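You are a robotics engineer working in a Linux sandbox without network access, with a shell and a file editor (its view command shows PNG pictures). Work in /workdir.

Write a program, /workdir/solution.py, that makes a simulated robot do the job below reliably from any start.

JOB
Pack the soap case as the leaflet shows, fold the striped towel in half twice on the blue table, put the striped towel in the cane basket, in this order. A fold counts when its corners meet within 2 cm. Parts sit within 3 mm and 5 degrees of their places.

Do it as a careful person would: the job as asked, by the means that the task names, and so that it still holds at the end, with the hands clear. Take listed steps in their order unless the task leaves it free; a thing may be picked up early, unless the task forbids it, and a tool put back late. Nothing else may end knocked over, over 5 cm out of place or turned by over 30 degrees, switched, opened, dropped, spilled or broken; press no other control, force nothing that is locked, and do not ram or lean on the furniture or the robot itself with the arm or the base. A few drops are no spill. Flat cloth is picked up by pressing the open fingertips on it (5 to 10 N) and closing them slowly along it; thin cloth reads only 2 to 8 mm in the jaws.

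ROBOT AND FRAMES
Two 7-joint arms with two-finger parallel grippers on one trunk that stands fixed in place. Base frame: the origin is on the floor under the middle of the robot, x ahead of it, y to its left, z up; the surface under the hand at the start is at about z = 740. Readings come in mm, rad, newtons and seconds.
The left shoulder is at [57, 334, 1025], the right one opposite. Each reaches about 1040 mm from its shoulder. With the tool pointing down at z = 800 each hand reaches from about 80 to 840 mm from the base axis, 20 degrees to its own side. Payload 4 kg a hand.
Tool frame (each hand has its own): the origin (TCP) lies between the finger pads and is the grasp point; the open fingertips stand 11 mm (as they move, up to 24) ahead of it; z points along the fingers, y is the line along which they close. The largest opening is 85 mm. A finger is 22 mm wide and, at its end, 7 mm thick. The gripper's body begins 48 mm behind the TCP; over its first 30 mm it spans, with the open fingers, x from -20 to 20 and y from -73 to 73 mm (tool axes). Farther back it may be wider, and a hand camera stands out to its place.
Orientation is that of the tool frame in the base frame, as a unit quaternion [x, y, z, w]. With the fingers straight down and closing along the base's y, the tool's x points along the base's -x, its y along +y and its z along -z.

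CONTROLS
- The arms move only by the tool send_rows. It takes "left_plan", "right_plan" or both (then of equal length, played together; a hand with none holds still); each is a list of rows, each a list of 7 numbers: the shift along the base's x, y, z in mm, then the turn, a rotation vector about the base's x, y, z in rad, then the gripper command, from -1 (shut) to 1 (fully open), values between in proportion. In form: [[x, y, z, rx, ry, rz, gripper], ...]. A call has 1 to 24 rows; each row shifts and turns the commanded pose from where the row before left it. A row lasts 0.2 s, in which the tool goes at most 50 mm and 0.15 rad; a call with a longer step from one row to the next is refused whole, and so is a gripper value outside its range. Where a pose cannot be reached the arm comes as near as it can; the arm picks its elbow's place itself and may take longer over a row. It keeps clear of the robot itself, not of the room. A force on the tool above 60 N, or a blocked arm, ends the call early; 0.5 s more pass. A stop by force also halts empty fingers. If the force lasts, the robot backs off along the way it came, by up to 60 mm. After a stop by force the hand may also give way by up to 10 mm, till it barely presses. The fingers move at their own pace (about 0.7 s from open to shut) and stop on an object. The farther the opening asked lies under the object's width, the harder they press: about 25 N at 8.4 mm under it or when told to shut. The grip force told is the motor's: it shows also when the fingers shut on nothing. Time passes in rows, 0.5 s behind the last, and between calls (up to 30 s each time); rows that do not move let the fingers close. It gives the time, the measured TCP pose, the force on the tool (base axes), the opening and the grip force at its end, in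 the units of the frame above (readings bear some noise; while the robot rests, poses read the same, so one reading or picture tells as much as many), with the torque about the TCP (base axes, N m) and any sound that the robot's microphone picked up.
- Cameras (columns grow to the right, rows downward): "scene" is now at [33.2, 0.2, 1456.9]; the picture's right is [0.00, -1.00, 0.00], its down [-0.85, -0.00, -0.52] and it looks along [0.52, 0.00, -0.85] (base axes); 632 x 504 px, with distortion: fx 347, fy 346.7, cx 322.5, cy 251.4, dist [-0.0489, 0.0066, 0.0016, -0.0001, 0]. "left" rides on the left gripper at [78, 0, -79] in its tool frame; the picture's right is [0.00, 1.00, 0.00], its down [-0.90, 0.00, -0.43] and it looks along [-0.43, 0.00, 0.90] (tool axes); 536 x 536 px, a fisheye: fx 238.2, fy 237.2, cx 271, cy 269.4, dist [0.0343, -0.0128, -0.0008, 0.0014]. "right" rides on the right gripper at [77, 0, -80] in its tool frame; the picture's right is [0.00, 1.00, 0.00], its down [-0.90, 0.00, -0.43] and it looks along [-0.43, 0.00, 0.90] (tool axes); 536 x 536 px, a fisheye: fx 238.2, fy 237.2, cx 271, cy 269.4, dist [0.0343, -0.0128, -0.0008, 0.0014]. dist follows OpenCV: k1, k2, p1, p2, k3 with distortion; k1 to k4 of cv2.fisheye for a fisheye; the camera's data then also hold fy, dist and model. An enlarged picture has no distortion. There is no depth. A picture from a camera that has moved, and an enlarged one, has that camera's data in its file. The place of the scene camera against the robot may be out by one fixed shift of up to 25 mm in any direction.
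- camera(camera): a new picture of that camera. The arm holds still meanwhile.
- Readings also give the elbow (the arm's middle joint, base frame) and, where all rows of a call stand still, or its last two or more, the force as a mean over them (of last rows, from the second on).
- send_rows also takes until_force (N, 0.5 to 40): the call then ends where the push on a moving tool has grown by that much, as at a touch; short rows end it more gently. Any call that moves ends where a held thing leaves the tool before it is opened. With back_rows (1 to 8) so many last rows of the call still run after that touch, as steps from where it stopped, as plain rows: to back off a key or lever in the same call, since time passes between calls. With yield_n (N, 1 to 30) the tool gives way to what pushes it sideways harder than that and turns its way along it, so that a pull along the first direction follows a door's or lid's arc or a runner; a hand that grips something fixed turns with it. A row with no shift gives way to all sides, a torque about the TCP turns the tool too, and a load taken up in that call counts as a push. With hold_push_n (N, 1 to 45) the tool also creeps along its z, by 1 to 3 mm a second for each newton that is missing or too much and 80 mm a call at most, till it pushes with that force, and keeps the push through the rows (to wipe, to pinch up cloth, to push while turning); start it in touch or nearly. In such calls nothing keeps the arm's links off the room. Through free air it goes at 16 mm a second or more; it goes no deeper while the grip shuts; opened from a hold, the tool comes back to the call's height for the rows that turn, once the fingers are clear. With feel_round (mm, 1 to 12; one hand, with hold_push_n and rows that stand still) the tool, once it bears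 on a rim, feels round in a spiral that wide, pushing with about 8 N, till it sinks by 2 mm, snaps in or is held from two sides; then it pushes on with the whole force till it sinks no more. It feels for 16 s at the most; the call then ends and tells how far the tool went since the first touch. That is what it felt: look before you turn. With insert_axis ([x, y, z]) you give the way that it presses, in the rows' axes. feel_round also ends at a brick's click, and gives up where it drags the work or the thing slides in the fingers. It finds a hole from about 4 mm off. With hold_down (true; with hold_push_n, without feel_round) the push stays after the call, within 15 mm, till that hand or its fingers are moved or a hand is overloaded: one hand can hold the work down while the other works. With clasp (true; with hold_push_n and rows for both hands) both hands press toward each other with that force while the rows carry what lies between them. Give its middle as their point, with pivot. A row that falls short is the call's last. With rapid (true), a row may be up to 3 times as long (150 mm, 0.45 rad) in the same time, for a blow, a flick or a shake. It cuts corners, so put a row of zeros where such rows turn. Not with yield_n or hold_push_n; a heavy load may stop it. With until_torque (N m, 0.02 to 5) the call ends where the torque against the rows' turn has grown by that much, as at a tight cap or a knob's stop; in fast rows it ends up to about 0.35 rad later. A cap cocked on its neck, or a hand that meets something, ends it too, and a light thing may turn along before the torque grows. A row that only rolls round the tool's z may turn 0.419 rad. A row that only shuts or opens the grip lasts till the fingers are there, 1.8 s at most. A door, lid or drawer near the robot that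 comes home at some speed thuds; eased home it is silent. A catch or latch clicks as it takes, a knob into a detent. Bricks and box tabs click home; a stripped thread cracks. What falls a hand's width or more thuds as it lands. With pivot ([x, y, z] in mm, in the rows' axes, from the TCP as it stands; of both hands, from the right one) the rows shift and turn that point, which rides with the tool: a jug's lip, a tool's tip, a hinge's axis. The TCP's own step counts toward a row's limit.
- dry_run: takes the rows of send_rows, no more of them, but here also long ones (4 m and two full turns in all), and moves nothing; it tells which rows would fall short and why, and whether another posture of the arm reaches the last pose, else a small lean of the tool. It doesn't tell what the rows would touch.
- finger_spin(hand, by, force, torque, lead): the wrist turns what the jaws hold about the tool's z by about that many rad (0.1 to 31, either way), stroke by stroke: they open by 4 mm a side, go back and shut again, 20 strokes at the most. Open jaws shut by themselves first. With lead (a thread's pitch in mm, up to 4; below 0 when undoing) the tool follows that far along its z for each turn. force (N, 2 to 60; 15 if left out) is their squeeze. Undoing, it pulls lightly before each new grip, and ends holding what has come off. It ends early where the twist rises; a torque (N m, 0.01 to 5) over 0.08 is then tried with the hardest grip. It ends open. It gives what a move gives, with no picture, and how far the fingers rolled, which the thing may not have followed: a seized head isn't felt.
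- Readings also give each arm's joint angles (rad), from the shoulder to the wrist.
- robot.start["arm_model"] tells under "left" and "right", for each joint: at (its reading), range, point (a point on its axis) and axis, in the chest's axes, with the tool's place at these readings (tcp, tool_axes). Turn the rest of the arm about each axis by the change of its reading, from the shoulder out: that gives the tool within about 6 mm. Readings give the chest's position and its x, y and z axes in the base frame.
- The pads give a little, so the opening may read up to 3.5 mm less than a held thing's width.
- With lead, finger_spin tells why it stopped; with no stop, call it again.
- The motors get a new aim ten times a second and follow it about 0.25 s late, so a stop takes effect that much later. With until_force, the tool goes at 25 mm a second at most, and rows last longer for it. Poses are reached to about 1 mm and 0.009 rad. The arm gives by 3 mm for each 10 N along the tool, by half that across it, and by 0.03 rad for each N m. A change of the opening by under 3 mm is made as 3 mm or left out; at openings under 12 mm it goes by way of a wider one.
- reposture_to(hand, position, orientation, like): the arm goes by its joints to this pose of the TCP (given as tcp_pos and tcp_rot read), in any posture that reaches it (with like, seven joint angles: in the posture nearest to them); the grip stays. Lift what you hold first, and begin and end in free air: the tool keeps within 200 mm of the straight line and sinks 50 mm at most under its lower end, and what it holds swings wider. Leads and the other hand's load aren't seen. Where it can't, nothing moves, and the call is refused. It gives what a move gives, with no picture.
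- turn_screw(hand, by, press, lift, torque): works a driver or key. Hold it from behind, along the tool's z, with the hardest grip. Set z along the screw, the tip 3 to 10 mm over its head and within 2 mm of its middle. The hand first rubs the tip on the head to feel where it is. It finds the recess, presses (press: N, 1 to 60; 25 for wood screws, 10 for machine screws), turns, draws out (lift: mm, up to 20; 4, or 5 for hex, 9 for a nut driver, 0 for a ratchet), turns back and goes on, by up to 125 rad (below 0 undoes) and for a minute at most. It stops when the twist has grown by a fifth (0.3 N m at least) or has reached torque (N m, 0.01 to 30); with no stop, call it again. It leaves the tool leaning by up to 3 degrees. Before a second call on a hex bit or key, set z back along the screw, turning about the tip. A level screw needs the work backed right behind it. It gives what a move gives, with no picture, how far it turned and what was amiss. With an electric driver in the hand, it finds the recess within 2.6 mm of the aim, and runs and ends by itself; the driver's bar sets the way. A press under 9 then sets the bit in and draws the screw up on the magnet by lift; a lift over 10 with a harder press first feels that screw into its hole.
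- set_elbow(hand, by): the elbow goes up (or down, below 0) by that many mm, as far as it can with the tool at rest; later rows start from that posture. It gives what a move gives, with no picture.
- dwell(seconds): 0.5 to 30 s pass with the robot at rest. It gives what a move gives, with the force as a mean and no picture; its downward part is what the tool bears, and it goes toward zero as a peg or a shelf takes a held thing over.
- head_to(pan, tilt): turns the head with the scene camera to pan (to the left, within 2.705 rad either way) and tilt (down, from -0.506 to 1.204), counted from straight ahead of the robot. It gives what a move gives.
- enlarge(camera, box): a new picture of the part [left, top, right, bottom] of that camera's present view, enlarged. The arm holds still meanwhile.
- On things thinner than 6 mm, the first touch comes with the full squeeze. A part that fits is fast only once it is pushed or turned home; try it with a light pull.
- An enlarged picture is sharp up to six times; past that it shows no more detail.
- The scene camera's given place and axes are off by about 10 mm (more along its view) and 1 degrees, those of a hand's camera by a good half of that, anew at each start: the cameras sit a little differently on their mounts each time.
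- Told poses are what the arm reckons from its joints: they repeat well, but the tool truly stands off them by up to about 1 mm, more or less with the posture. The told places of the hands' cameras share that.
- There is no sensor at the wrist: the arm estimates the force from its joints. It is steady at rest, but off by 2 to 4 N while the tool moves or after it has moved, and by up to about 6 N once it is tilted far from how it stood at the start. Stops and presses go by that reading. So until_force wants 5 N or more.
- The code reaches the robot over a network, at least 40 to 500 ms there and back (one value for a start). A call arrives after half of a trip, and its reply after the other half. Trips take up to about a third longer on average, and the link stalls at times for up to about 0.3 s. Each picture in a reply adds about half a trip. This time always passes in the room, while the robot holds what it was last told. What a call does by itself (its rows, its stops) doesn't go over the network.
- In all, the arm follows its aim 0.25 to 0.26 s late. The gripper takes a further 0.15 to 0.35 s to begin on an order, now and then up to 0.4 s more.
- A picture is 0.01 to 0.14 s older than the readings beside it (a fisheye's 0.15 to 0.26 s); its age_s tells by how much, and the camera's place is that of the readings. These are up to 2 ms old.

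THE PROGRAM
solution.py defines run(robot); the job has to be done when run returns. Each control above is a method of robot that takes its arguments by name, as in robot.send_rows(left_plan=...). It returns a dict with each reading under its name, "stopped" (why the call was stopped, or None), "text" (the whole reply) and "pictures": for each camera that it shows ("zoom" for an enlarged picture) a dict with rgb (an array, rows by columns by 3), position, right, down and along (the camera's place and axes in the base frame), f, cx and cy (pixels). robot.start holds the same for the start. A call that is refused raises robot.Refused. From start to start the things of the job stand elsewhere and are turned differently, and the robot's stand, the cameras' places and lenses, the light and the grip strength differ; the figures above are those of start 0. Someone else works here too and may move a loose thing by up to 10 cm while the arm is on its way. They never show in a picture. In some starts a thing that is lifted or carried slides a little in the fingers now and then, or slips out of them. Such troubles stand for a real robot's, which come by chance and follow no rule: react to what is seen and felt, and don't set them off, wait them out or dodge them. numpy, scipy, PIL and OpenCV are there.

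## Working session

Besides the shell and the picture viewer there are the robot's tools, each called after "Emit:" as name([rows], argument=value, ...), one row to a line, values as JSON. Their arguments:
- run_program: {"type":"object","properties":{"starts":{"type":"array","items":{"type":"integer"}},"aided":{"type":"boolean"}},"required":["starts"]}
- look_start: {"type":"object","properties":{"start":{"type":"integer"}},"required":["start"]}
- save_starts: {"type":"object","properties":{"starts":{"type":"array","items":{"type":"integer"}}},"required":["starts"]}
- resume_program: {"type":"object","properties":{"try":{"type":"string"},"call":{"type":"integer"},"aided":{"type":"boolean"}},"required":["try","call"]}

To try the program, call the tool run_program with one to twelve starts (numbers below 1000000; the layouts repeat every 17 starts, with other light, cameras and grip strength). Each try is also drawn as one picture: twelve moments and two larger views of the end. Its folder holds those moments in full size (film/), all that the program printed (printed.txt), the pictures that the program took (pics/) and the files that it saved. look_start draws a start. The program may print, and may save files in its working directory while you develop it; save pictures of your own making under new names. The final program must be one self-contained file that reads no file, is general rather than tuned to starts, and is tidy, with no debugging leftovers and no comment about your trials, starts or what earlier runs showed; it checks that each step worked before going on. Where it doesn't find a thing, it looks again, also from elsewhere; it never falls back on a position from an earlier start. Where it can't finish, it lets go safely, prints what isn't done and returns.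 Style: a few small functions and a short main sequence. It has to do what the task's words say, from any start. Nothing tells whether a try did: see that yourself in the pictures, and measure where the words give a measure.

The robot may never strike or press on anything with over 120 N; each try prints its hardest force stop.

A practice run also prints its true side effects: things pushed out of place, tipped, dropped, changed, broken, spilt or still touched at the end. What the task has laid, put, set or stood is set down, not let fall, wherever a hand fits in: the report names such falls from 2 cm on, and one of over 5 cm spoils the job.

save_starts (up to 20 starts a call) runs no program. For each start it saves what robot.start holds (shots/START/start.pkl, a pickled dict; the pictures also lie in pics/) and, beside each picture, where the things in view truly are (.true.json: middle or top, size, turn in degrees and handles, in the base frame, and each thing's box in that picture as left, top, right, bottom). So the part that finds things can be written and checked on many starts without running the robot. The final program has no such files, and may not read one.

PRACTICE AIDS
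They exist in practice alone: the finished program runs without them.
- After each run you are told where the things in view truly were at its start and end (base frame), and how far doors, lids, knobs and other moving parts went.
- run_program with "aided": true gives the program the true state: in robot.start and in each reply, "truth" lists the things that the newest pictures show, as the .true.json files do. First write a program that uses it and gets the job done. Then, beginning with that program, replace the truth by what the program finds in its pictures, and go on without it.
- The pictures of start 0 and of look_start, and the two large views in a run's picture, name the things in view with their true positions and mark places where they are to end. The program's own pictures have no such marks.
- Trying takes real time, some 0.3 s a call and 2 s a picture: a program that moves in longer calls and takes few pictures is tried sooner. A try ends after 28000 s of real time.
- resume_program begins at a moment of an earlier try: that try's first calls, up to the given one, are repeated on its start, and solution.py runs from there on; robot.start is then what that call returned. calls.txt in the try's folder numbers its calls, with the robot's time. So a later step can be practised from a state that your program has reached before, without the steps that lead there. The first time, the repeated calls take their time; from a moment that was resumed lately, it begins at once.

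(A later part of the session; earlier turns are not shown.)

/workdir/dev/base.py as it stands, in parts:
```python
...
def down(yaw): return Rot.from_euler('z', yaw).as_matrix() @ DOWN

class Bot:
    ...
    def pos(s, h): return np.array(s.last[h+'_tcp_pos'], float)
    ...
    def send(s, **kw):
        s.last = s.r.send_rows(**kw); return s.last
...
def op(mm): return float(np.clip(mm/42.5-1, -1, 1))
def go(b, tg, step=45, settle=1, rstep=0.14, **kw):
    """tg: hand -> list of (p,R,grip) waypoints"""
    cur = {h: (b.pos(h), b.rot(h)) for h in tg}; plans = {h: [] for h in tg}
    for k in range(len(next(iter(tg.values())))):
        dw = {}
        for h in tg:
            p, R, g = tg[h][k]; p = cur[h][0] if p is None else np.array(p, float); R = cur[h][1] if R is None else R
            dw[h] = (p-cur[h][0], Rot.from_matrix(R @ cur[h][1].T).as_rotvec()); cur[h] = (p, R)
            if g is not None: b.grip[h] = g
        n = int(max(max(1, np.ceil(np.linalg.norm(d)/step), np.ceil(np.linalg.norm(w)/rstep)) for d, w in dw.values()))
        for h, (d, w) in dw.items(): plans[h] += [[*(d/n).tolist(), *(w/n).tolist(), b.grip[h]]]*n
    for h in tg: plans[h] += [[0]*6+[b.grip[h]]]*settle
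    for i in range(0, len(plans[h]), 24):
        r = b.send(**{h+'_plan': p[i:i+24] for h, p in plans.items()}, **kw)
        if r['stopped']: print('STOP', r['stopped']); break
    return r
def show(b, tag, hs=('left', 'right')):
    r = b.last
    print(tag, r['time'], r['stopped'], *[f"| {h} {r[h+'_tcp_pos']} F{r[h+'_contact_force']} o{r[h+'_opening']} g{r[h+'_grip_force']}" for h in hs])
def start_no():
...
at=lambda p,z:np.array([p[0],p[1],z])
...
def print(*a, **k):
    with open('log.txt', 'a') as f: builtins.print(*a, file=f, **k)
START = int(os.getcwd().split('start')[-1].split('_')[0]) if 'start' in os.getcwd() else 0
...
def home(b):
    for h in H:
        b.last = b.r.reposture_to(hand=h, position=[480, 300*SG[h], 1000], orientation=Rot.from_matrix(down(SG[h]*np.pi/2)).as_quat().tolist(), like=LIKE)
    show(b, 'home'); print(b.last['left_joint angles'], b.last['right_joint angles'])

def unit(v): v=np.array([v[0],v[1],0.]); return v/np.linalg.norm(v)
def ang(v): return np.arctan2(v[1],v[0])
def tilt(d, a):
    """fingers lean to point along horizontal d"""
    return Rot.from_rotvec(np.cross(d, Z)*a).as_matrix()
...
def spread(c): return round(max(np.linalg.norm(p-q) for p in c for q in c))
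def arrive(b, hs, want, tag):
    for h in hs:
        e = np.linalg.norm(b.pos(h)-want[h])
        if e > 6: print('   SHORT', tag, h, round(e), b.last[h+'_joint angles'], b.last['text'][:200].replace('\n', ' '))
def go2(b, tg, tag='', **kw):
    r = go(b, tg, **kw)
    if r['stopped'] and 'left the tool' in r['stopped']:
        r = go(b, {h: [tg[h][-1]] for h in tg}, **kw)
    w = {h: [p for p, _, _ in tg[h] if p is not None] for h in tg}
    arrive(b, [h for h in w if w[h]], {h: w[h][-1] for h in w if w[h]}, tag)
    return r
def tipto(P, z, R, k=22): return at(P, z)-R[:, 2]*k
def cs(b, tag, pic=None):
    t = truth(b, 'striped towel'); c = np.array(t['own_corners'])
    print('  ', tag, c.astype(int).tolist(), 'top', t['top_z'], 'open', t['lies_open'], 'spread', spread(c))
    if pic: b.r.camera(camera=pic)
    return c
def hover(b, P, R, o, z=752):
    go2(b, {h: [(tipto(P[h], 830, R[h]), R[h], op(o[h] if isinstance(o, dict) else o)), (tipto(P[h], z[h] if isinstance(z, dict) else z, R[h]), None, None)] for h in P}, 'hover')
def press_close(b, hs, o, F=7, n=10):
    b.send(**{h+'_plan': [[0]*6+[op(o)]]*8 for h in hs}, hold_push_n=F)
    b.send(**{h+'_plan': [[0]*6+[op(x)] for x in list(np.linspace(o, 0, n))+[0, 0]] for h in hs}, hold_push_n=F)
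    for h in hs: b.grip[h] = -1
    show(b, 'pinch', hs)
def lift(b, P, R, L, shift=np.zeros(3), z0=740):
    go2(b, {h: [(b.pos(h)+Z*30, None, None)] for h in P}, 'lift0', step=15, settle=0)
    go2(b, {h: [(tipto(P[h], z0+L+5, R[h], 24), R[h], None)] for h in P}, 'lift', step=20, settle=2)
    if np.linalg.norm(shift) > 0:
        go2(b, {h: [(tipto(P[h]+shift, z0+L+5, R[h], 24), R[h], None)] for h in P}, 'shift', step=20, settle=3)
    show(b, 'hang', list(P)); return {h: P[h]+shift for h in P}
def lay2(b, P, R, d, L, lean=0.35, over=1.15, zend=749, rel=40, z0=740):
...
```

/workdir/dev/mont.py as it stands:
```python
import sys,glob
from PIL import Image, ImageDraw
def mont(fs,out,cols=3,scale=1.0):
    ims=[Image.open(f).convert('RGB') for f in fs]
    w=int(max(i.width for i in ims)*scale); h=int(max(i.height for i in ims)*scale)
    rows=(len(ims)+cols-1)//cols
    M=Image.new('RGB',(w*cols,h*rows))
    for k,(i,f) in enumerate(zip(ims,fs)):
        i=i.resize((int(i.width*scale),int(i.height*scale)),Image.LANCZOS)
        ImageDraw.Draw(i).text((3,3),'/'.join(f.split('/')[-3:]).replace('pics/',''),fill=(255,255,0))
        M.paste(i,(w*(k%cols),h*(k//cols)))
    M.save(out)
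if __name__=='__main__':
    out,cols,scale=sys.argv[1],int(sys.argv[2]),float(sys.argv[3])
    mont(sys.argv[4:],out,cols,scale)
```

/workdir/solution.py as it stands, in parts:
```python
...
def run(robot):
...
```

View /workdir/runs/012_start220/film.png

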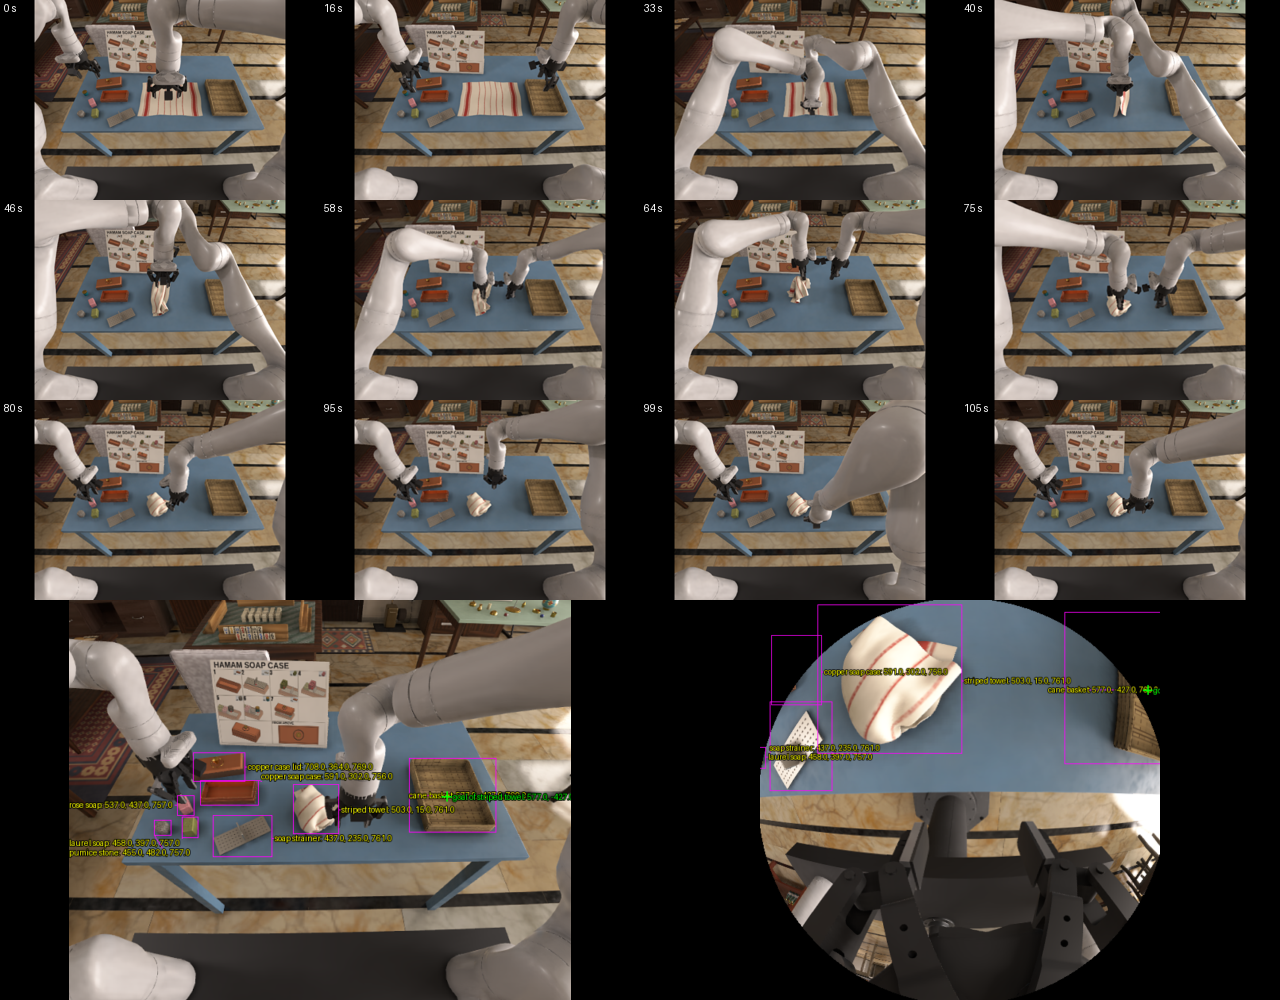

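```bash
cd /workdir
python3 - <<'E'
s=open('dev/base.py').read()
s=s.replace("""        if e > 6: print('   SHORT', tag, h, round(e), b.last[h+'_joint angles'], b.last['text'][:200].replace('\\n', ' '))""",
"""        if e > 12:
            print('   SHORT', tag, h, round(e), b.pos(h), b.last[h+'_joint angles']); raise Abort()""")
s=s.replace("def arrive(","class Abort(Exception): pass\ndef run(robot):\n    try: main(robot)\n    except Abort: pass\ndef arrive(")
s=s.replace("if r['stopped']: print('STOP', r['stopped']); break","if r['stopped']: print('STOP', r['stopped'][:90]); break")
s=s.replace("""    print(tag, r['time'], r['stopped'], *[f"| {h} {r[h+'_tcp_pos']} F{r[h+'_contact_force']} o{r[h+'_opening']} g{r[h+'_grip_force']}" for h in hs])""",
"""    print(tag, r['time'], (r['stopped'] or '')[:60], *[f"| {h[0]} z{r[h+'_tcp_pos'][2]} o{r[h+'_opening']} g{r[h+'_grip_force']}" for h in hs])""")
s=s.replace("    show(b, 'home'); print(b.last['left_joint angles'], b.last['right_joint angles'])\n","")
s=s.replace("""    print('  ', tag, c.astype(int).tolist(), 'top', t['top_z'], 'open', t['lies_open'], 'spread', spread(c))""",
"""    print('  ', tag, *['%d,%d,%d' % (p[0], p[1], p[2]-741) for p in c], 'top', int(t['top_z']-741), 'open', t['lies_open'], 'spread', spread(c))""")
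open('dev/base.py','w').write(s)
E
cat > dev/e1.py <<'E'
def main(robot):
    b=Bot(robot); home(b); V=START//17%12
    T={t['name']:t for t in robot.start['truth']}; c=np.array(T['striped towel']['own_corners'])
    nl,nr,fr,fl=c
    ey=unit(nl+fl-nr-fr);ex=np.cross(ey,Z);yaw=ang(ex);C=c.mean(0)
    R={'left':down(yaw+np.pi),'right':down(yaw-np.pi)}
    P={'left':C-ex*110+ey*2,'right':C+ex*110-ey*2}
    go(b,{'left':[(at(P['left']+ey*150,900),down(yaw+2.4),None)],'right':[(at(P['right']-ey*150,900),down(yaw-2.4),None)]})
    hover(b,P,R,60); press_close(b,H,60)
    P=lift(b,P,R,200,ey*110); cs(b,'hang1')
    lay2(b,P,R,-ey,200); c=cs(b,'FOLD1','right')
    hem=c.mean(0)
    R={'left':tilt(-ey,.05)@down(yaw-np.pi/2),'right':tilt(ey,.05)@down(yaw+np.pi/2)}
    P={'left':hem-ey*28,'right':hem-ey*172}
    go(b,{'left':[(at(hem+ey*80-ex*60,900),down(yaw+3.9),None),(at(P['left']+ey*30,880),R['left'],None)],'right':[(at(hem-ey*280+ex*60,900),down(yaw-3.9),None),(at(P['right']-ey*30,880),R['right'],None)]})
    v=V%6; print('V',V)
    if v<3:
        o,F=[(60,7),(48,7),(60,22)][v]
        hover(b,P,R,o); press_close(b,H,o,F)
    else:
        up,z,o2=[(0,0,60),(30,745,70),(60,750,70)][v-3]
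        hover(b,P,R,{'left':o2,'right':70},{'left':800,'right':752}); press_close(b,['right'],70)
        if up: go2(b,{'right':[(b.pos('right')+Z*up,None,None)]},step=10)
        cs(b,'ridge','left')
        if v==3:
            go2(b,{'left':[(tipto(P['left'],752,R['left']),None,None)]}); press_close(b,['left'],o2,2)
        else:
            go2(b,{'left':[(tipto(P['left'],z,R['left'],24),None,None)]},step=15)
            b.send(left_plan=[[0]*6+[op(x)] for x in list(np.linspace(o2,0,6))+[0,0]]); b.grip['left']=-1; show(b,'grab')
    robot.camera(camera='left')
    P=lift(b,P,R,139,ex*70); cs(b,'hang2','left')
    lay2(b,P,R,-ex,139); c=cs(b,'FOLD2','left')
    go(b,{'left':[([450,330,950],down(3.5),None)]})
    K=c.mean(0); tied=K-ex*132-ey*195
    if V<6: A=tied+ey*100+ex*8; o=70
    else: A=tied+ey*38+ex*8; o=70
    P={'right':A};R={'right':down(yaw-np.pi)}
    hover(b,P,R,o); press_close(b,['right'],o); robot.camera(camera='right')
    L=130 if V<6 else 205
    P=lift(b,P,R,L,ex*150); cs(b,'hang3','right')
    d=-ex if V<6 else unit(-ex*130-ey*160)
    lay2(b,P,R,d,L,lean=.3,rel=60,zend=752); cs(b,'MOVED','right')
E
cat dev/base.py dev/e1.py > solution.py; python3 -c "import ast;ast.parse(open('solution.py').read())"; python3 -c "print([5+17*k for k in range(12,24)])"
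```

```text
[209, 226, 243, 260, 277, 294, 311, 328, 345, 362, 379, 396]
```

Emit:
run_program(starts=[209,379], aided=true)

```text
start 209: the program ran to its end; ended at 31 s after 8 calls; force stops 0; side effects: hamam towel is still touched; picture: runs/013_start209/film.png
truly, at the start (base frame, mm): copper soap case middle [550.0, 194.0, 756.0], turned 87.0 degrees; soap strainer middle [416.0, 240.0, 761.0], turned -97.0 degrees; laurel soap middle [443.0, 425.0, 757.0], turned -107.0 degrees; rose soap middle [628.0, 339.0, 757.0], turned -164.0 degrees; pumice stone middle [716.0, 350.0, 757.0], turned -43.0 degrees; henna pot middle [512.0, 373.0, 757.0], turned 172.0 degrees; copper case lid middle [685.0, 169.0, 769.0], turned -70.0 degrees; striped towel middle [536.0, -146.0, 741.0], its own corners [[374.0, 48.0, 741.0], [412.0, -351.0, 741.0], [689.0, -335.0, 741.0], [650.0, 63.0, 741.0]], 100% lying open; blue table top [700.0, -120.0, 740.0], turned -90.0 degrees; hamam basket top [624.0, -521.0, 745.0], turned -67.0 degrees; leaflet middle [906.0, 72.0, 873.0], turned -97.0 degrees
truly, at the end (base frame, mm): copper soap case middle [550.0, 194.0, 756.0], turned 87.0 degrees; soap strainer middle [416.0, 240.0, 761.0], turned -97.0 degrees; laurel soap middle [443.0, 425.0, 757.0], turned -107.0 degrees; rose soap middle [628.0, 339.0, 757.0], turned -164.0 degrees; pumice stone middle [716.0, 350.0, 757.0], turned -43.0 degrees; henna pot middle [512.0, 373.0, 757.0], turned 172.0 degrees; copper case lid middle [685.0, 169.0, 769.0], turned -70.0 degrees; striped towel middle [539.0, -146.0, 821.0], its own corners [[389.0, -91.0, 741.0], [416.0, -212.0, 741.0], [690.0, -177.0, 741.0], [665.0, -101.0, 741.0]], 27%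 lying open; blue table top [700.0, -120.0, 740.0], turned -90.0 degrees; hamam basket top [624.0, -521.0, 745.0], turned -67.0 degrees; leaflet middle [906.0, 72.0, 873.0], turned -97.0 degrees; cane basket middle [624.0, -521.0, 760.0], turned -67.0 degrees

start 379: the program ran to its end; ended at 30 s after 8 calls; force stops 0; side effects: hamam towel is still touched; picture: runs/013_start379/film.png
truly, at the start (base frame, mm): copper soap case middle [550.0, 194.0, 756.0], turned 87.0 degrees; soap strainer middle [416.0, 240.0, 761.0], turned -97.0 degrees; laurel soap middle [443.0, 425.0, 757.0], turned -107.0 degrees; rose soap middle [628.0, 340.0, 757.0], turned -164.0 degrees; pumice stone middle [716.0, 350.0, 757.0], turned -43.0 degrees; henna pot middle [512.0, 373.0, 757.0], turned 172.0 degrees; copper case lid middle [685.0, 169.0, 769.0], turned -70.0 degrees; striped towel middle [536.0, -146.0, 741.0], its own corners [[374.0, 48.0, 741.0], [412.0, -351.0, 741.0], [689.0, -335.0, 741.0], [649.0, 63.0, 741.0]], 100% lying open; blue table top [700.0, -120.0, 740.0], turned -90.0 degrees; hamam basket top [624.0, -521.0, 745.0], turned -67.0 degrees
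truly, at the end (base frame, mm): copper soap case middle [550.0, 194.0, 756.0], turned 87.0 degrees; soap strainer middle [416.0, 240.0, 761.0], turned -97.0 degrees; laurel soap middle [443.0, 425.0, 757.0], turned -107.0 degrees; rose soap middle [628.0, 340.0, 757.0], turned -164.0 degrees; pumice stone middle [716.0, 350.0, 757.0], turned -43.0 degrees; henna pot middle [512.0, 373.0, 757.0], turned 172.0 degrees; copper case lid middle [685.0, 169.0, 769.0], turned -70.0 degrees; striped towel middle [545.0, -143.0, 817.0], its own corners [[405.0, -83.0, 741.0], [420.0, -211.0, 741.0], [695.0, -173.0, 741.0], [680.0, -102.0, 741.0]], 28% lying open; blue table top [700.0, -120.0, 740.0], turned -90.0 degrees; hamam basket top [624.0, -521.0, 745.0], turned -67.0 degrees; leaflet middle [906.0, 73.0, 873.0], turned -97.0 degrees; cane basket middle [624.0, -521.0, 760.0], turned -67.0 degrees
```

```bash
cd /workdir; tail -n 30 runs/013_*/log.txt | cut -c1-160
```

```text
==> runs/013_start209/log.txt <==
pinch 27.0  | l z766.3 o3.8 g6.9 | r z765.4 o6.3 g2.0
   SHORT lift left 56 [ 421.9 -151.8  913.2] [1.042, 0.808, 0.26, 1.077, -0.195, 1.283, -0.902]

==> runs/013_start379/log.txt <==
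pinch 26.7  | l z765.1 o2.5 g19.8 | r z765.2 o6.0 g2.2
   SHORT lift left 57 [ 421.  -152.2  912. ] [1.056, 0.81, 0.281, 1.08, -0.209, 1.279, -0.894]
```

```bash
cd /workdir
cat >> dev/base.py <<'E'
def rz(a): return Rot.from_euler('z', a).as_matrix()
def liftrot(b, P, R, L, a, C2):
    C = np.mean([P[h] for h in P], 0); C = at(C, 0); C2 = at(C2, 0)
    go2(b, {h: [(b.pos(h)+Z*30, None, None)] for h in P}, 'lift0', step=15, settle=0)
    def pose(h, s, z):
        Q = rz(a*s) @ R[h]; return tipto(C+(C2-C)*s+rz(a*s) @ (at(P[h], 0)-C), z, Q, 24), Q, None
    go2(b, {h: [pose(h, s, 740+(L+5)*z) for s, z in [(0, .5), (.25, .7), (.5, .85), (.75, .95), (1, 1)]] for h in P}, 'liftrot', step=20, rstep=.08, settle=3)
    show(b, 'hang', list(P))
    return {h: C2+rz(a) @ (at(P[h], 0)-C) for h in P}, {h: rz(a) @ R[h] for h in P}
E
cat > dev/e1.py <<'E'
def main(robot):
    b=Bot(robot); home(b); V=START//17%12
    T={t['name']:t for t in robot.start['truth']}; c=np.array(T['striped towel']['own_corners'])
    nl,nr,fr,fl=c
    ey=unit(nl+fl-nr-fr);ex=np.cross(ey,Z);yaw=ang(ex);C=c.mean(0)
    R={'left':down(yaw+np.pi),'right':down(yaw-np.pi)}
    P={'left':C-ex*110+ey*2,'right':C+ex*110-ey*2}
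    go(b,{'left':[(at(P['left']+ey*150,900),down(yaw+2.4),None)],'right':[(at(P['right']-ey*150,900),down(yaw-2.4),None)]})
    hover(b,P,R,60); press_close(b,H,60)
    a=-np.pi/4-yaw; ex=rz(a)@ex; ey=rz(a)@ey; yaw+=a
    C=np.array([550,C[1],0])
    P,R=liftrot(b,P,R,200,a,C+ey*100); cs(b,'hang1')
    lay2(b,P,R,-ey,200); c=cs(b,'FOLD1','right')
    hem=c.mean(0)
    R={'left':tilt(-ey,.08)@down(yaw-np.pi/2),'right':tilt(ey,.08)@down(yaw-np.pi/2)}
    P={'left':hem-ey*28,'right':hem-ey*172}
    go(b,{'left':[(at(hem+ey*80-ex*60,900),down(yaw+3.9),None),(at(P['left']+ey*30,880),R['left'],None)],'right':[(at(hem-ey*220+ex*100,900),down(yaw-2.4),None),(at(P['right']-ey*30,880),R['right'],None)]})
    v=V%6; print('V',V)
    if v<3:
        o,F=[(60,7),(48,7),(60,22)][v]
        hover(b,P,R,o); press_close(b,H,o,F)
    else:
        up,z,o2=[(0,0,60),(30,745,70),(60,750,70)][v-3]
        hover(b,P,R,{'left':o2,'right':70},{'left':800,'right':752}); press_close(b,['right'],70)
        if up: go2(b,{'right':[(b.pos('right')+Z*up,None,None)]},step=10)
        cs(b,'ridge','left')
        if v==3:
            go2(b,{'left':[(tipto(P['left'],752,R['left']),None,None)]}); press_close(b,['left'],o2,2)
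        else:
            go2(b,{'left':[(tipto(P['left'],z,R['left'],24),None,None)]},step=15)
            b.send(left_plan=[[0]*6+[op(x)] for x in list(np.linspace(o2,0,6))+[0,0]]); b.grip['left']=-1; show(b,'grab')
    robot.camera(camera='left')
    P=lift(b,P,R,139,ex*70); cs(b,'hang2','left')
    lay2(b,P,R,-ex,139); c=cs(b,'FOLD2','left')
    go(b,{'left':[([450,330,950],down(3.5),None)]})
    K=c.mean(0); tied=K-ex*132-ey*195
    if V<6: A=tied+ey*100+ex*8; o=70
    else: A=tied+ey*38+ex*8; o=70
    P={'right':A};R={'right':down(yaw-np.pi)}
    hover(b,P,R,o); press_close(b,['right'],o); robot.camera(camera='right')
    L=130 if V<6 else 205
    d=-ex if V<6 else unit(-ex*130-ey*160)
    P=lift(b,P,R,L,-d*150); cs(b,'hang3','right')
    lay2(b,P,R,d,L,lean=.3,rel=60,zend=752); cs(b,'MOVED','right')
E
cat dev/base.py dev/e1.py > solution.py; python3 -c "import ast;ast.parse(open('solution.py').read())"
```

```text
(no output)
```

Emit:
run_program(starts=[209,379], aided=true)

```text
start 209: the program ran to its end; ended at 65 s after 23 calls; force stops 0; side effects: hamam towel is still touched; picture: runs/014_start209/film.png
truly, at the start (base frame, mm): copper soap case middle [550.0, 194.0, 756.0], turned 87.0 degrees; soap strainer middle [416.0, 240.0, 761.0], turned -97.0 degrees; laurel soap middle [443.0, 425.0, 757.0], turned -107.0 degrees; rose soap middle [628.0, 339.0, 757.0], turned -164.0 degrees; pumice stone middle [716.0, 350.0, 757.0], turned -43.0 degrees; henna pot middle [512.0, 373.0, 757.0], turned 172.0 degrees; copper case lid middle [685.0, 169.0, 769.0], turned -70.0 degrees; striped towel middle [536.0, -146.0, 741.0], its own corners [[374.0, 48.0, 741.0], [412.0, -351.0, 741.0], [689.0, -335.0, 741.0],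 [650.0, 63.0, 741.0]], 100% lying open; blue table top [700.0, -120.0, 740.0], turned -90.0 degrees; hamam basket top [624.0, -521.0, 745.0], turned -67.0 degrees; leaflet middle [906.0, 72.0, 873.0], turned -97.0 degrees
truly, at the end (base frame, mm): copper soap case middle [550.0, 194.0, 756.0], turned 87.0 degrees; soap strainer middle [416.0, 240.0, 761.0], turned -97.0 degrees; rose soap middle [628.0, 339.0, 757.0], turned -164.0 degrees; pumice stone middle [716.0, 350.0, 757.0], turned -43.0 degrees; copper case lid middle [685.0, 169.0, 769.0], turned -70.0 degrees; striped towel middle [523.0, -217.0, 820.0], its own corners [[584.0, -121.0, 765.0], [536.0, -180.0, 746.0], [574.0, -172.0, 741.0], [610.0, -171.0, 791.0]], 14% lying open; blue table top [700.0, -120.0, 740.0], turned -90.0 degrees; hamam basket top [624.0, -521.0, 745.0], turned -67.0 degrees; cane basket middle [624.0, -521.0, 760.0], turned -67.0 degrees; leaflet middle [906.0, 72.0, 873.0], turned -97.0 degrees

start 379: the program ran to its end; ended at 71 s after 28 calls; force stops 0; side effects: hamam towel is still touched; picture: runs/014_start379/film.png
truly, at the start (base frame, mm): copper soap case middle [550.0, 194.0, 756.0], turned 87.0 degrees; soap strainer middle [416.0, 240.0, 761.0], turned -97.0 degrees; laurel soap middle [443.0, 425.0, 757.0], turned -107.0 degrees; rose soap middle [628.0, 340.0, 757.0], turned -164.0 degrees; pumice stone middle [716.0, 350.0, 757.0], turned -43.0 degrees; henna pot middle [512.0, 373.0, 757.0], turned 172.0 degrees; copper case lid middle [685.0, 169.0, 769.0], turned -70.0 degrees; striped towel middle [536.0, -146.0, 741.0], its own corners [[374.0, 48.0, 741.0], [412.0, -351.0, 741.0], [689.0, -335.0, 741.0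], [649.0, 63.0, 741.0]], 100% lying open; blue table top [700.0, -120.0, 740.0], turned -90.0 degrees; hamam basket top [624.0, -521.0, 745.0], turned -67.0 degrees
truly, at the end (base frame, mm): copper soap case middle [550.0, 194.0, 756.0], turned 87.0 degrees; soap strainer middle [416.0, 240.0, 761.0], turned -97.0 degrees; pumice stone middle [716.0, 350.0, 757.0], turned -43.0 degrees; copper case lid middle [685.0, 169.0, 769.0], turned -70.0 degrees; striped towel middle [526.0, -232.0, 826.0], its own corners [[610.0, -151.0, 779.0], [548.0, -165.0, 741.0], [600.0, -227.0, 741.0], [596.0, -197.0, 751.0]], 14% lying open; blue table top [700.0, -120.0, 740.0], turned -90.0 degrees; hamam basket top [624.0, -521.0, 745.0], turned -67.0 degrees; cane basket middle [624.0, -521.0, 760.0], turned -67.0 degrees; leaflet middle [906.0, 73.0, 873.0], turned -97.0 degrees
```

```bash
cd /workdir; tail -n 30 runs/014_*/log.txt | cut -c1-160
```

```text
==> runs/014_start209/log.txt <==
pinch 25.6  | l z766.1 o2.8 g18.3 | r z765.5 o8.0 g2.6
hang 31.9  | l z968.2 o2.4 g16.8 | r z968.5 o2.4 g16.6
   hang1 516,24,27 521,4,31 714,-190,28 723,-159,33 top 227 open 0.12 spread 292
   laid 479,-11,0 483,-50,0 680,-222,0 670,-212,2 top 33 open 0.51 spread 291
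   FOLD1 479,-11,0 483,-50,0 680,-222,0 670,-212,2 top 19 open 0.52 spread 291
V 0
pinch 60.0  | l z767.4 o11.9 g16.6 | r z766.9 o8.4 g4.7
   SHORT shift left 48 [ 574.8 -157.8  907.1] [0.728, 1.292, 0.326, 0.028, -0.403, 1.827, -1.529]

==> runs/014_start379/log.txt <==
pinch 26.7  | l z765.1 o2.5 g19.8 | r z765.2 o6.0 g2.2
hang 32.8  | l z968.2 o2.5 g19.7 | r z968.4 o2.5 g19.0
   hang1 543,34,18 533,17,27 711,-192,28 730,-166,35 top 228 open 0.11 spread 282
   laid 502,-12,0 491,-28,0 683,-227,0 679,-225,2 top 33 open 0.51 spread 281
   FOLD1 502,-12,0 492,-28,0 683,-227,0 679,-224,2 top 17 open 0.52 spread 281
V 10
pinch 59.2  | r z766.3 o7.5 g5.4
   ridge 482,-34,0 476,-50,0 654,-246,0 650,-245,2 top 45 open 0.43 spread 273
grab 66.0  | l z769.3 o2.5 g20.1 | r z792.8 o6.8 g4.6
   SHORT shift left 54 [ 581.9 -153.   908. ] [0.717, 1.285, 0.412, 0.04, -0.492, 1.819, -1.504]
```

```bash
cd /workdir && ls runs/014_start379/pics/*.png runs/014_start379/film | tr '\n' ' '; python3 dev/mont.py my/a.png 3 0.75 $(ls runs/014_start209/pics/*_right.png | sed -n 2p) runs/014_start209/film/0[45]* $(ls runs/014_start379/pics/*_right.png | sed -n 2p) $(ls runs/014_start379/pics/*_left.png | sed -n 2,3p)
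```

```text
runs/014_start379/pics/000_left.png runs/014_start379/pics/000_right.png runs/014_start379/pics/000_scene.png runs/014_start379/pics/013_scene.png runs/014_start379/pics/015_scene.png runs/014_start379/pics/018_scene.png runs/014_start379/pics/019_right.png runs/014_start379/pics/027_scene.png runs/014_start379/pics/028_left.png runs/014_start379/pics/032_left.png  runs/014_start379/film: 00_0s.png 01_9s.png 02_16s.png 03_27s.png 04_33s.png 05_33s.png 06_41s.png 07_50s.png 08_59s.png 09_61s.png 10_66s.png 11_71s.png 
```

View /workdir/my/a.png

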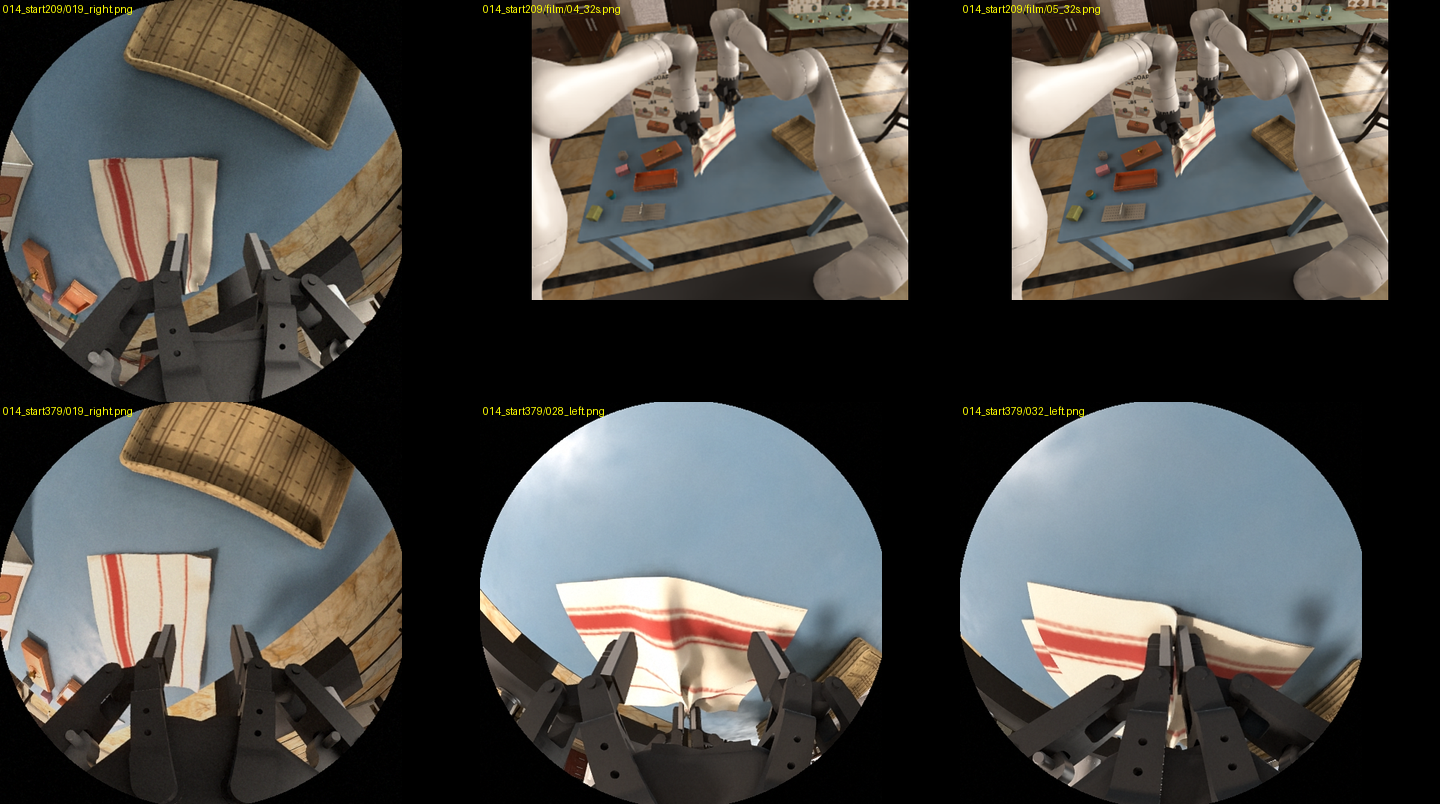

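```bash
cd /workdir && for r in 008_start16 009_start16; do sed -n '/^def run/,$p' runs/$r/solution.py | cut -c1-210; done; for s in 16 33 50 67 84 101 118 135; do echo $s $(tail -n1 runs/008_start$s/log.txt runs/008_start$s/printed.txt 2>/dev/null | grep corners | cut -c1-120); done; which gcc cc g++ clang
```

```text
def run(robot):
    b=Bot(robot); t0=time.time(); home(b)
    T=next(t for t in robot.start['truth'] if t['name']=='striped towel'); c=np.array(T['own_corners'])
    var=START//17
    nl,nr,fr,fl=c
    ex=(fl+fr-nl-nr);ex[2]=0;ex/=np.linalg.norm(ex);ey=np.array([-ex[1],ex[0],0]);yaw=np.arctan2(ex[1],ex[0])
    turn,o,ix,iy=[(1,60,15,18),(1,60,35,18),(1,84,20,18),(1,84,47,18),(1,50,10,18),(2,60,15,35),(1.5,70,22,22),(.5,70,25,25)][var]
    print('variant',var,turn,o,ix,iy)
    R={'left':down(yaw+turn*np.pi/2),'right':down(yaw-turn*np.pi/2)}
    P={'left':fl-ex*ix-ey*iy,'right':fr-ex*ix+ey*iy}
    go(b,{h:[(at(P[h],880),R[h],op(o)),(at(P[h],772),None,None)] for h in H});show(b,'above')
    r=b.send(**{h+'_plan':[[0]*6+[op(o)]]*8 for h in H},hold_push_n=7);show(b,'touch')
    r=b.send(**{h+'_plan':[[0]*6+[op(x)] for x in list(np.linspace(o,0,10))+[0,0]] for h in H},hold_push_n=7);b.grip={h:-1 for h in H};show(b,'pinch')
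    r=b.send(**{h+'_plan':[[0,0,z,0,0,0,-1] for z in (1,1,0,0,0)] for h in H});show(b,'shut')
    robot.camera(camera='left')
    go(b,{h:[(b.pos(h)+Z*30,None,None)] for h in H},step=10);show(b,'lift')
    c=corners(b);nl,nr,fr,fl=c
    Q={'left':nl+ex*10-ey*iy,'right':nr+ex*10+ey*iy}
    arc=lambda h,a:at((P[h]+Q[h])/2+(P[h]-Q[h])/2*np.cos(a),775+80*np.sin(a))
    go(b,{h:[(arc(h,a),None,None) for a in np.linspace(0.4,np.pi/2,5)] for h in H},step=25);show(b,'mid')
    robot.camera(camera='left')
    go(b,{h:[(arc(h,a),None,None) for a in np.linspace(np.pi/2+.2,np.pi,7)] for h in H},step=25);show(b,'end')
    corners(b);robot.camera(camera='left')
    go(b,{h:[(None,None,op(60))] for h in H},settle=3)
    go(b,{h:[(b.pos(h)+[0,0,100],None,None)] for h in H},step=25)
    corners(b);robot.camera(camera='left')
    print('real',time.time()-t0)
def run(robot):
    b=Bot(robot); t0=time.time(); home(b)
    T=next(t for t in robot.start['truth'] if t['name']=='striped towel'); c=np.array(T['own_corners'])
    var=START//17
    nl,nr,fr,fl=c
    ex=(fl+fr-nl-nr);ex[2]=0;ex/=np.linalg.norm(ex);ey=np.array([-ex[1],ex[0],0]);yaw=np.arctan2(ex[1],ex[0])
    o,off,iy=[(60,0,30),(84,0,60),(60,8,60),(60,-15,30)][var]
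    print('variant',var,o,off,iy)
    R={'left':down(yaw+np.pi/2),'right':down(yaw-np.pi/2)}
    P={'left':(fl+nl)/2+ex*off-ey*iy,'right':(fr+nr)/2+ex*off+ey*iy}
    pinch(b,P,R,o);robot.camera(camera='left')
    P={h:P[h]+ex*60 for h in H}
    go(b,{h:[(b.pos(h)+Z*60,None,None),(at(P[h],765+139+15),None,None)] for h in H},step=15,settle=3);show(b,'lift')
    corners(b);robot.camera(camera='left')
    c=lay(b,P,R,-ex,139)
    nl,nr,fr,fl=c
    M=c.mean(0)-ex*65+ey*off
    go(b,{'left':[([450,330,950],None,None)]})
    R={'right':down(yaw-np.pi)};P={'right':M}
    go(b,{'right':[(None,down(yaw-np.pi*.75),None)]})
    pinch(b,P,R,84);robot.camera(camera='right')
    P={'right':M+ey*100}
    go(b,{'right':[(b.pos('right')+Z*60,None,None),(at(P['right'],765+200+15),None,None)]},step=15,settle=3);show(b,'lift')
    corners(b);robot.camera(camera='right')
    c=lay(b,P,R,-ey,200)
    go(b,{'right':[([450,-330,950],None,None)]})
    v=View(robot.camera(camera='scene')['pictures']['scene']);zoom(robot,v,'scene',c.mean(0)-ey*100-ex*60,80)
    print('real',time.time()-t0)
16
33
50
67
84
101
118
135which: no gcc in (/usr/local/sbin:/usr/local/bin:/usr/sbin:/usr/bin:/sbin:/bin)
which: no cc in (/usr/local/sbin:/usr/local/bin:/usr/sbin:/usr/bin:/sbin:/bin)
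which: no g++ in (/usr/local/sbin:/usr/local/bin:/usr/sbin:/usr/bin:/sbin:/bin)
which: no clang in (/usr/local/sbin:/usr/local/bin:/usr/sbin:/usr/bin:/sbin:/bin)
```

```bash
cd /workdir && cat >> dev/base.py <<'E'
def lay3(b, P, R, d, L, lean=0.35, zend=749, z0=740, drag=25):
    """hanging length L below the fingertips; graze first"""
    hs = list(P)
    path = [(0, L+12), (25, L-2), (55, L-20)]+[(55+(L-55+30+drag)*s, (L-20)+(zend-z0-L+20)*s) for s in np.linspace(0, 1, 7)[1:]]
    def pose(h, x, z):
        Q = tilt(-d, lean*x/path[-1][0]) @ R[h]; return tipto(P[h]+d*x, z0+z, Q, 24), Q, None
    go2(b, {h: [pose(h, x, z) for x, z in path] for h in hs}, 'lay', step=20)
def leave(b, hs, R, d, rel=40):
    go(b, {h: [(None, None, op(rel))] for h in hs}, settle=3)
    go2(b, {h: [(b.pos(h)+d*30+Z*15, None, None), (b.pos(h)+d*10+Z*130, R[h], None)] for h in hs}, 'up', step=25)
def slide_grip(b, hs, o0, o1, d, F=7, n=10, touch=True):
    """change the opening, shifting by d * half the change in closing"""
    if touch: b.send(**{h+'_plan': [[0]*6+[op(o0)]]*8 for h in hs}, hold_push_n=F)
    s = (np.array(d, float)*(o0-o1)/2/n).tolist()
    b.send(**{h+'_plan': [s+[0, 0, 0, op(x)] for x in np.linspace(o0, o1, n+1)[1:]]+[[0]*6+[op(o1)]]*2 for h in hs}, hold_push_n=F)
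    for h in hs: b.grip[h] = op(o1)
    show(b, 'grip', hs)
def foldA(b, robot, xend=400):
    T = {t['name']: t for t in robot.start['truth']}; c = np.array(T['striped towel']['own_corners'])
    nl, nr, fr, fl = c
    ey = unit(nl+fl-nr-fr); ex = np.cross(ey, Z); yaw = ang(ex)
    R = {'left': down(yaw+np.pi/2), 'right': down(yaw-np.pi/2)}
    P = {'left': (fl+nl)/2-ey*28, 'right': (fr+nr)/2+ey*28}
    hover(b, P, R, 60); press_close(b, H, 60)
    P = lift(b, P, R, 120, ex*(xend+165-c[:, 0].mean())); cs(b, 'hang1')
    lay3(b, P, R, -ex, 109); leave(b, H, R, -ex); c = cs(b, 'FOLD1')
    print('   pairs', np.linalg.norm(c[0]-c[3]).round(), np.linalg.norm(c[1]-c[2]).round())
    return c, ex, ey, yaw
E
cat > dev/e2.py <<'E'
def main(robot):
    b=Bot(robot); home(b); V=START//17%12; print('V',V)
    c,ex,ey,yaw=foldA(b,robot,420)
    go(b,{'left':[([450,330,950],None,None)],'right':[(at(c.mean(0)-ey*100-ex*60,900),down(yaw-2.4),None)]})
    hs=['right']; R={'right':down(yaw-np.pi)}; M=c.mean(0)
    if V<2:
        for F in [(3,7),(14,28)][V]:
            hover(b,{'right':M-ex*28},R,60); slide_grip(b,hs,60,0,[0,0,0],F); cs(b,'F%d'%F,'right')
            slide_grip(b,hs,0,60,[0,0,0],F,touch=False); go(b,{'right':[(b.pos('right')+Z*60,None,None)]}); cs(b,'back','right')
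        return
    if V<4:
        P={'right':M-ex*122}
        hover(b,P,R,60); slide_grip(b,hs,60,0,[0,0,0]); cs(b,'pinched')
        if V==3: R={'right':tilt(ex,.45)@R['right']}
        P=lift(b,P,R,200,ey*130+ex*80); cs(b,'hang2','right')
        d=-ey if V==2 else unit(-ey-ex*.4)
        lay3(b,P,R,d,190); leave(b,hs,R,d); cs(b,'FOLD2','right'); return
    o=[60,84][V%2]
    E=(c[1]+c[2])/2-ex*62
    R={'right':tilt(ey,-.02)@R['right']}
    P={'right':E+ey*(o/2-5)}
    hover(b,P,R,o); slide_grip(b,hs,o,0,ey); cs(b,'scooped','right')
    g=o-5; Lh=400-g; R={'right':down(yaw-np.pi)}
    A=at(E,0)+ey*g; x0=at(E,0)+ey*40
    go2(b,{'right':[(b.pos('right')+Z*30,None,None),(tipto(A+ey*60,900,R['right']),R['right'],None),(tipto(A+ey*150,740+Lh+20,R['right']),None,None),(tipto(x0-ey*30,740+Lh+20,R['right']),None,None)]},step=25,settle=4)
    cs(b,'hang2','right')
    way=[(-30,Lh+12),(0,Lh-2),(30,Lh-20),(230,Lh-215),(205,Lh-245),(g+30,25)]
    go2(b,{'right':[(tipto(x0+ey*s,740+z,R['right'],24),None,None) for s,z in way]},step=20,settle=2)
    c=cs(b,'near','right')
    A=(c[0]+c[3])/2-ex*62+ey*g
    go2(b,{'right':[(tipto(A,756,R['right'],24),None,None),(tipto(A,750,R['right'],24),None,None)]},step=10); cs(b,'there')
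    slide_grip(b,hs,0,o,ey); go(b,{'right':[(b.pos('right')+Z*120,None,None)]}); c=cs(b,'FOLD2','right')
    E=c.mean(0)-ex*55; o=[84,70][V%2]; g=o-8
    R={'right':tilt(ey,-.04)@R['right']}
    hover(b,{'right':E+ey*(o/2-8)},R,o); slide_grip(b,hs,o,0,ey); cs(b,'scooped','right')
    R={'right':down(yaw-np.pi)}
    P=lift(b,{'right':E+ey*g},R,200-g+20,ey*100); cs(b,'hang3','right')
    lay3(b,P,R,-ey,200-g,lean=0,zend=752); slide_grip(b,hs,0,o,ey); go(b,{'right':[(b.pos('right')+Z*120,None,None)]}); cs(b,'MOVED','right')
E
cat dev/base.py dev/e2.py > solution.py; python3 -c "import ast;ast.parse(open('solution.py').read())"
```

```text
(no output)
```

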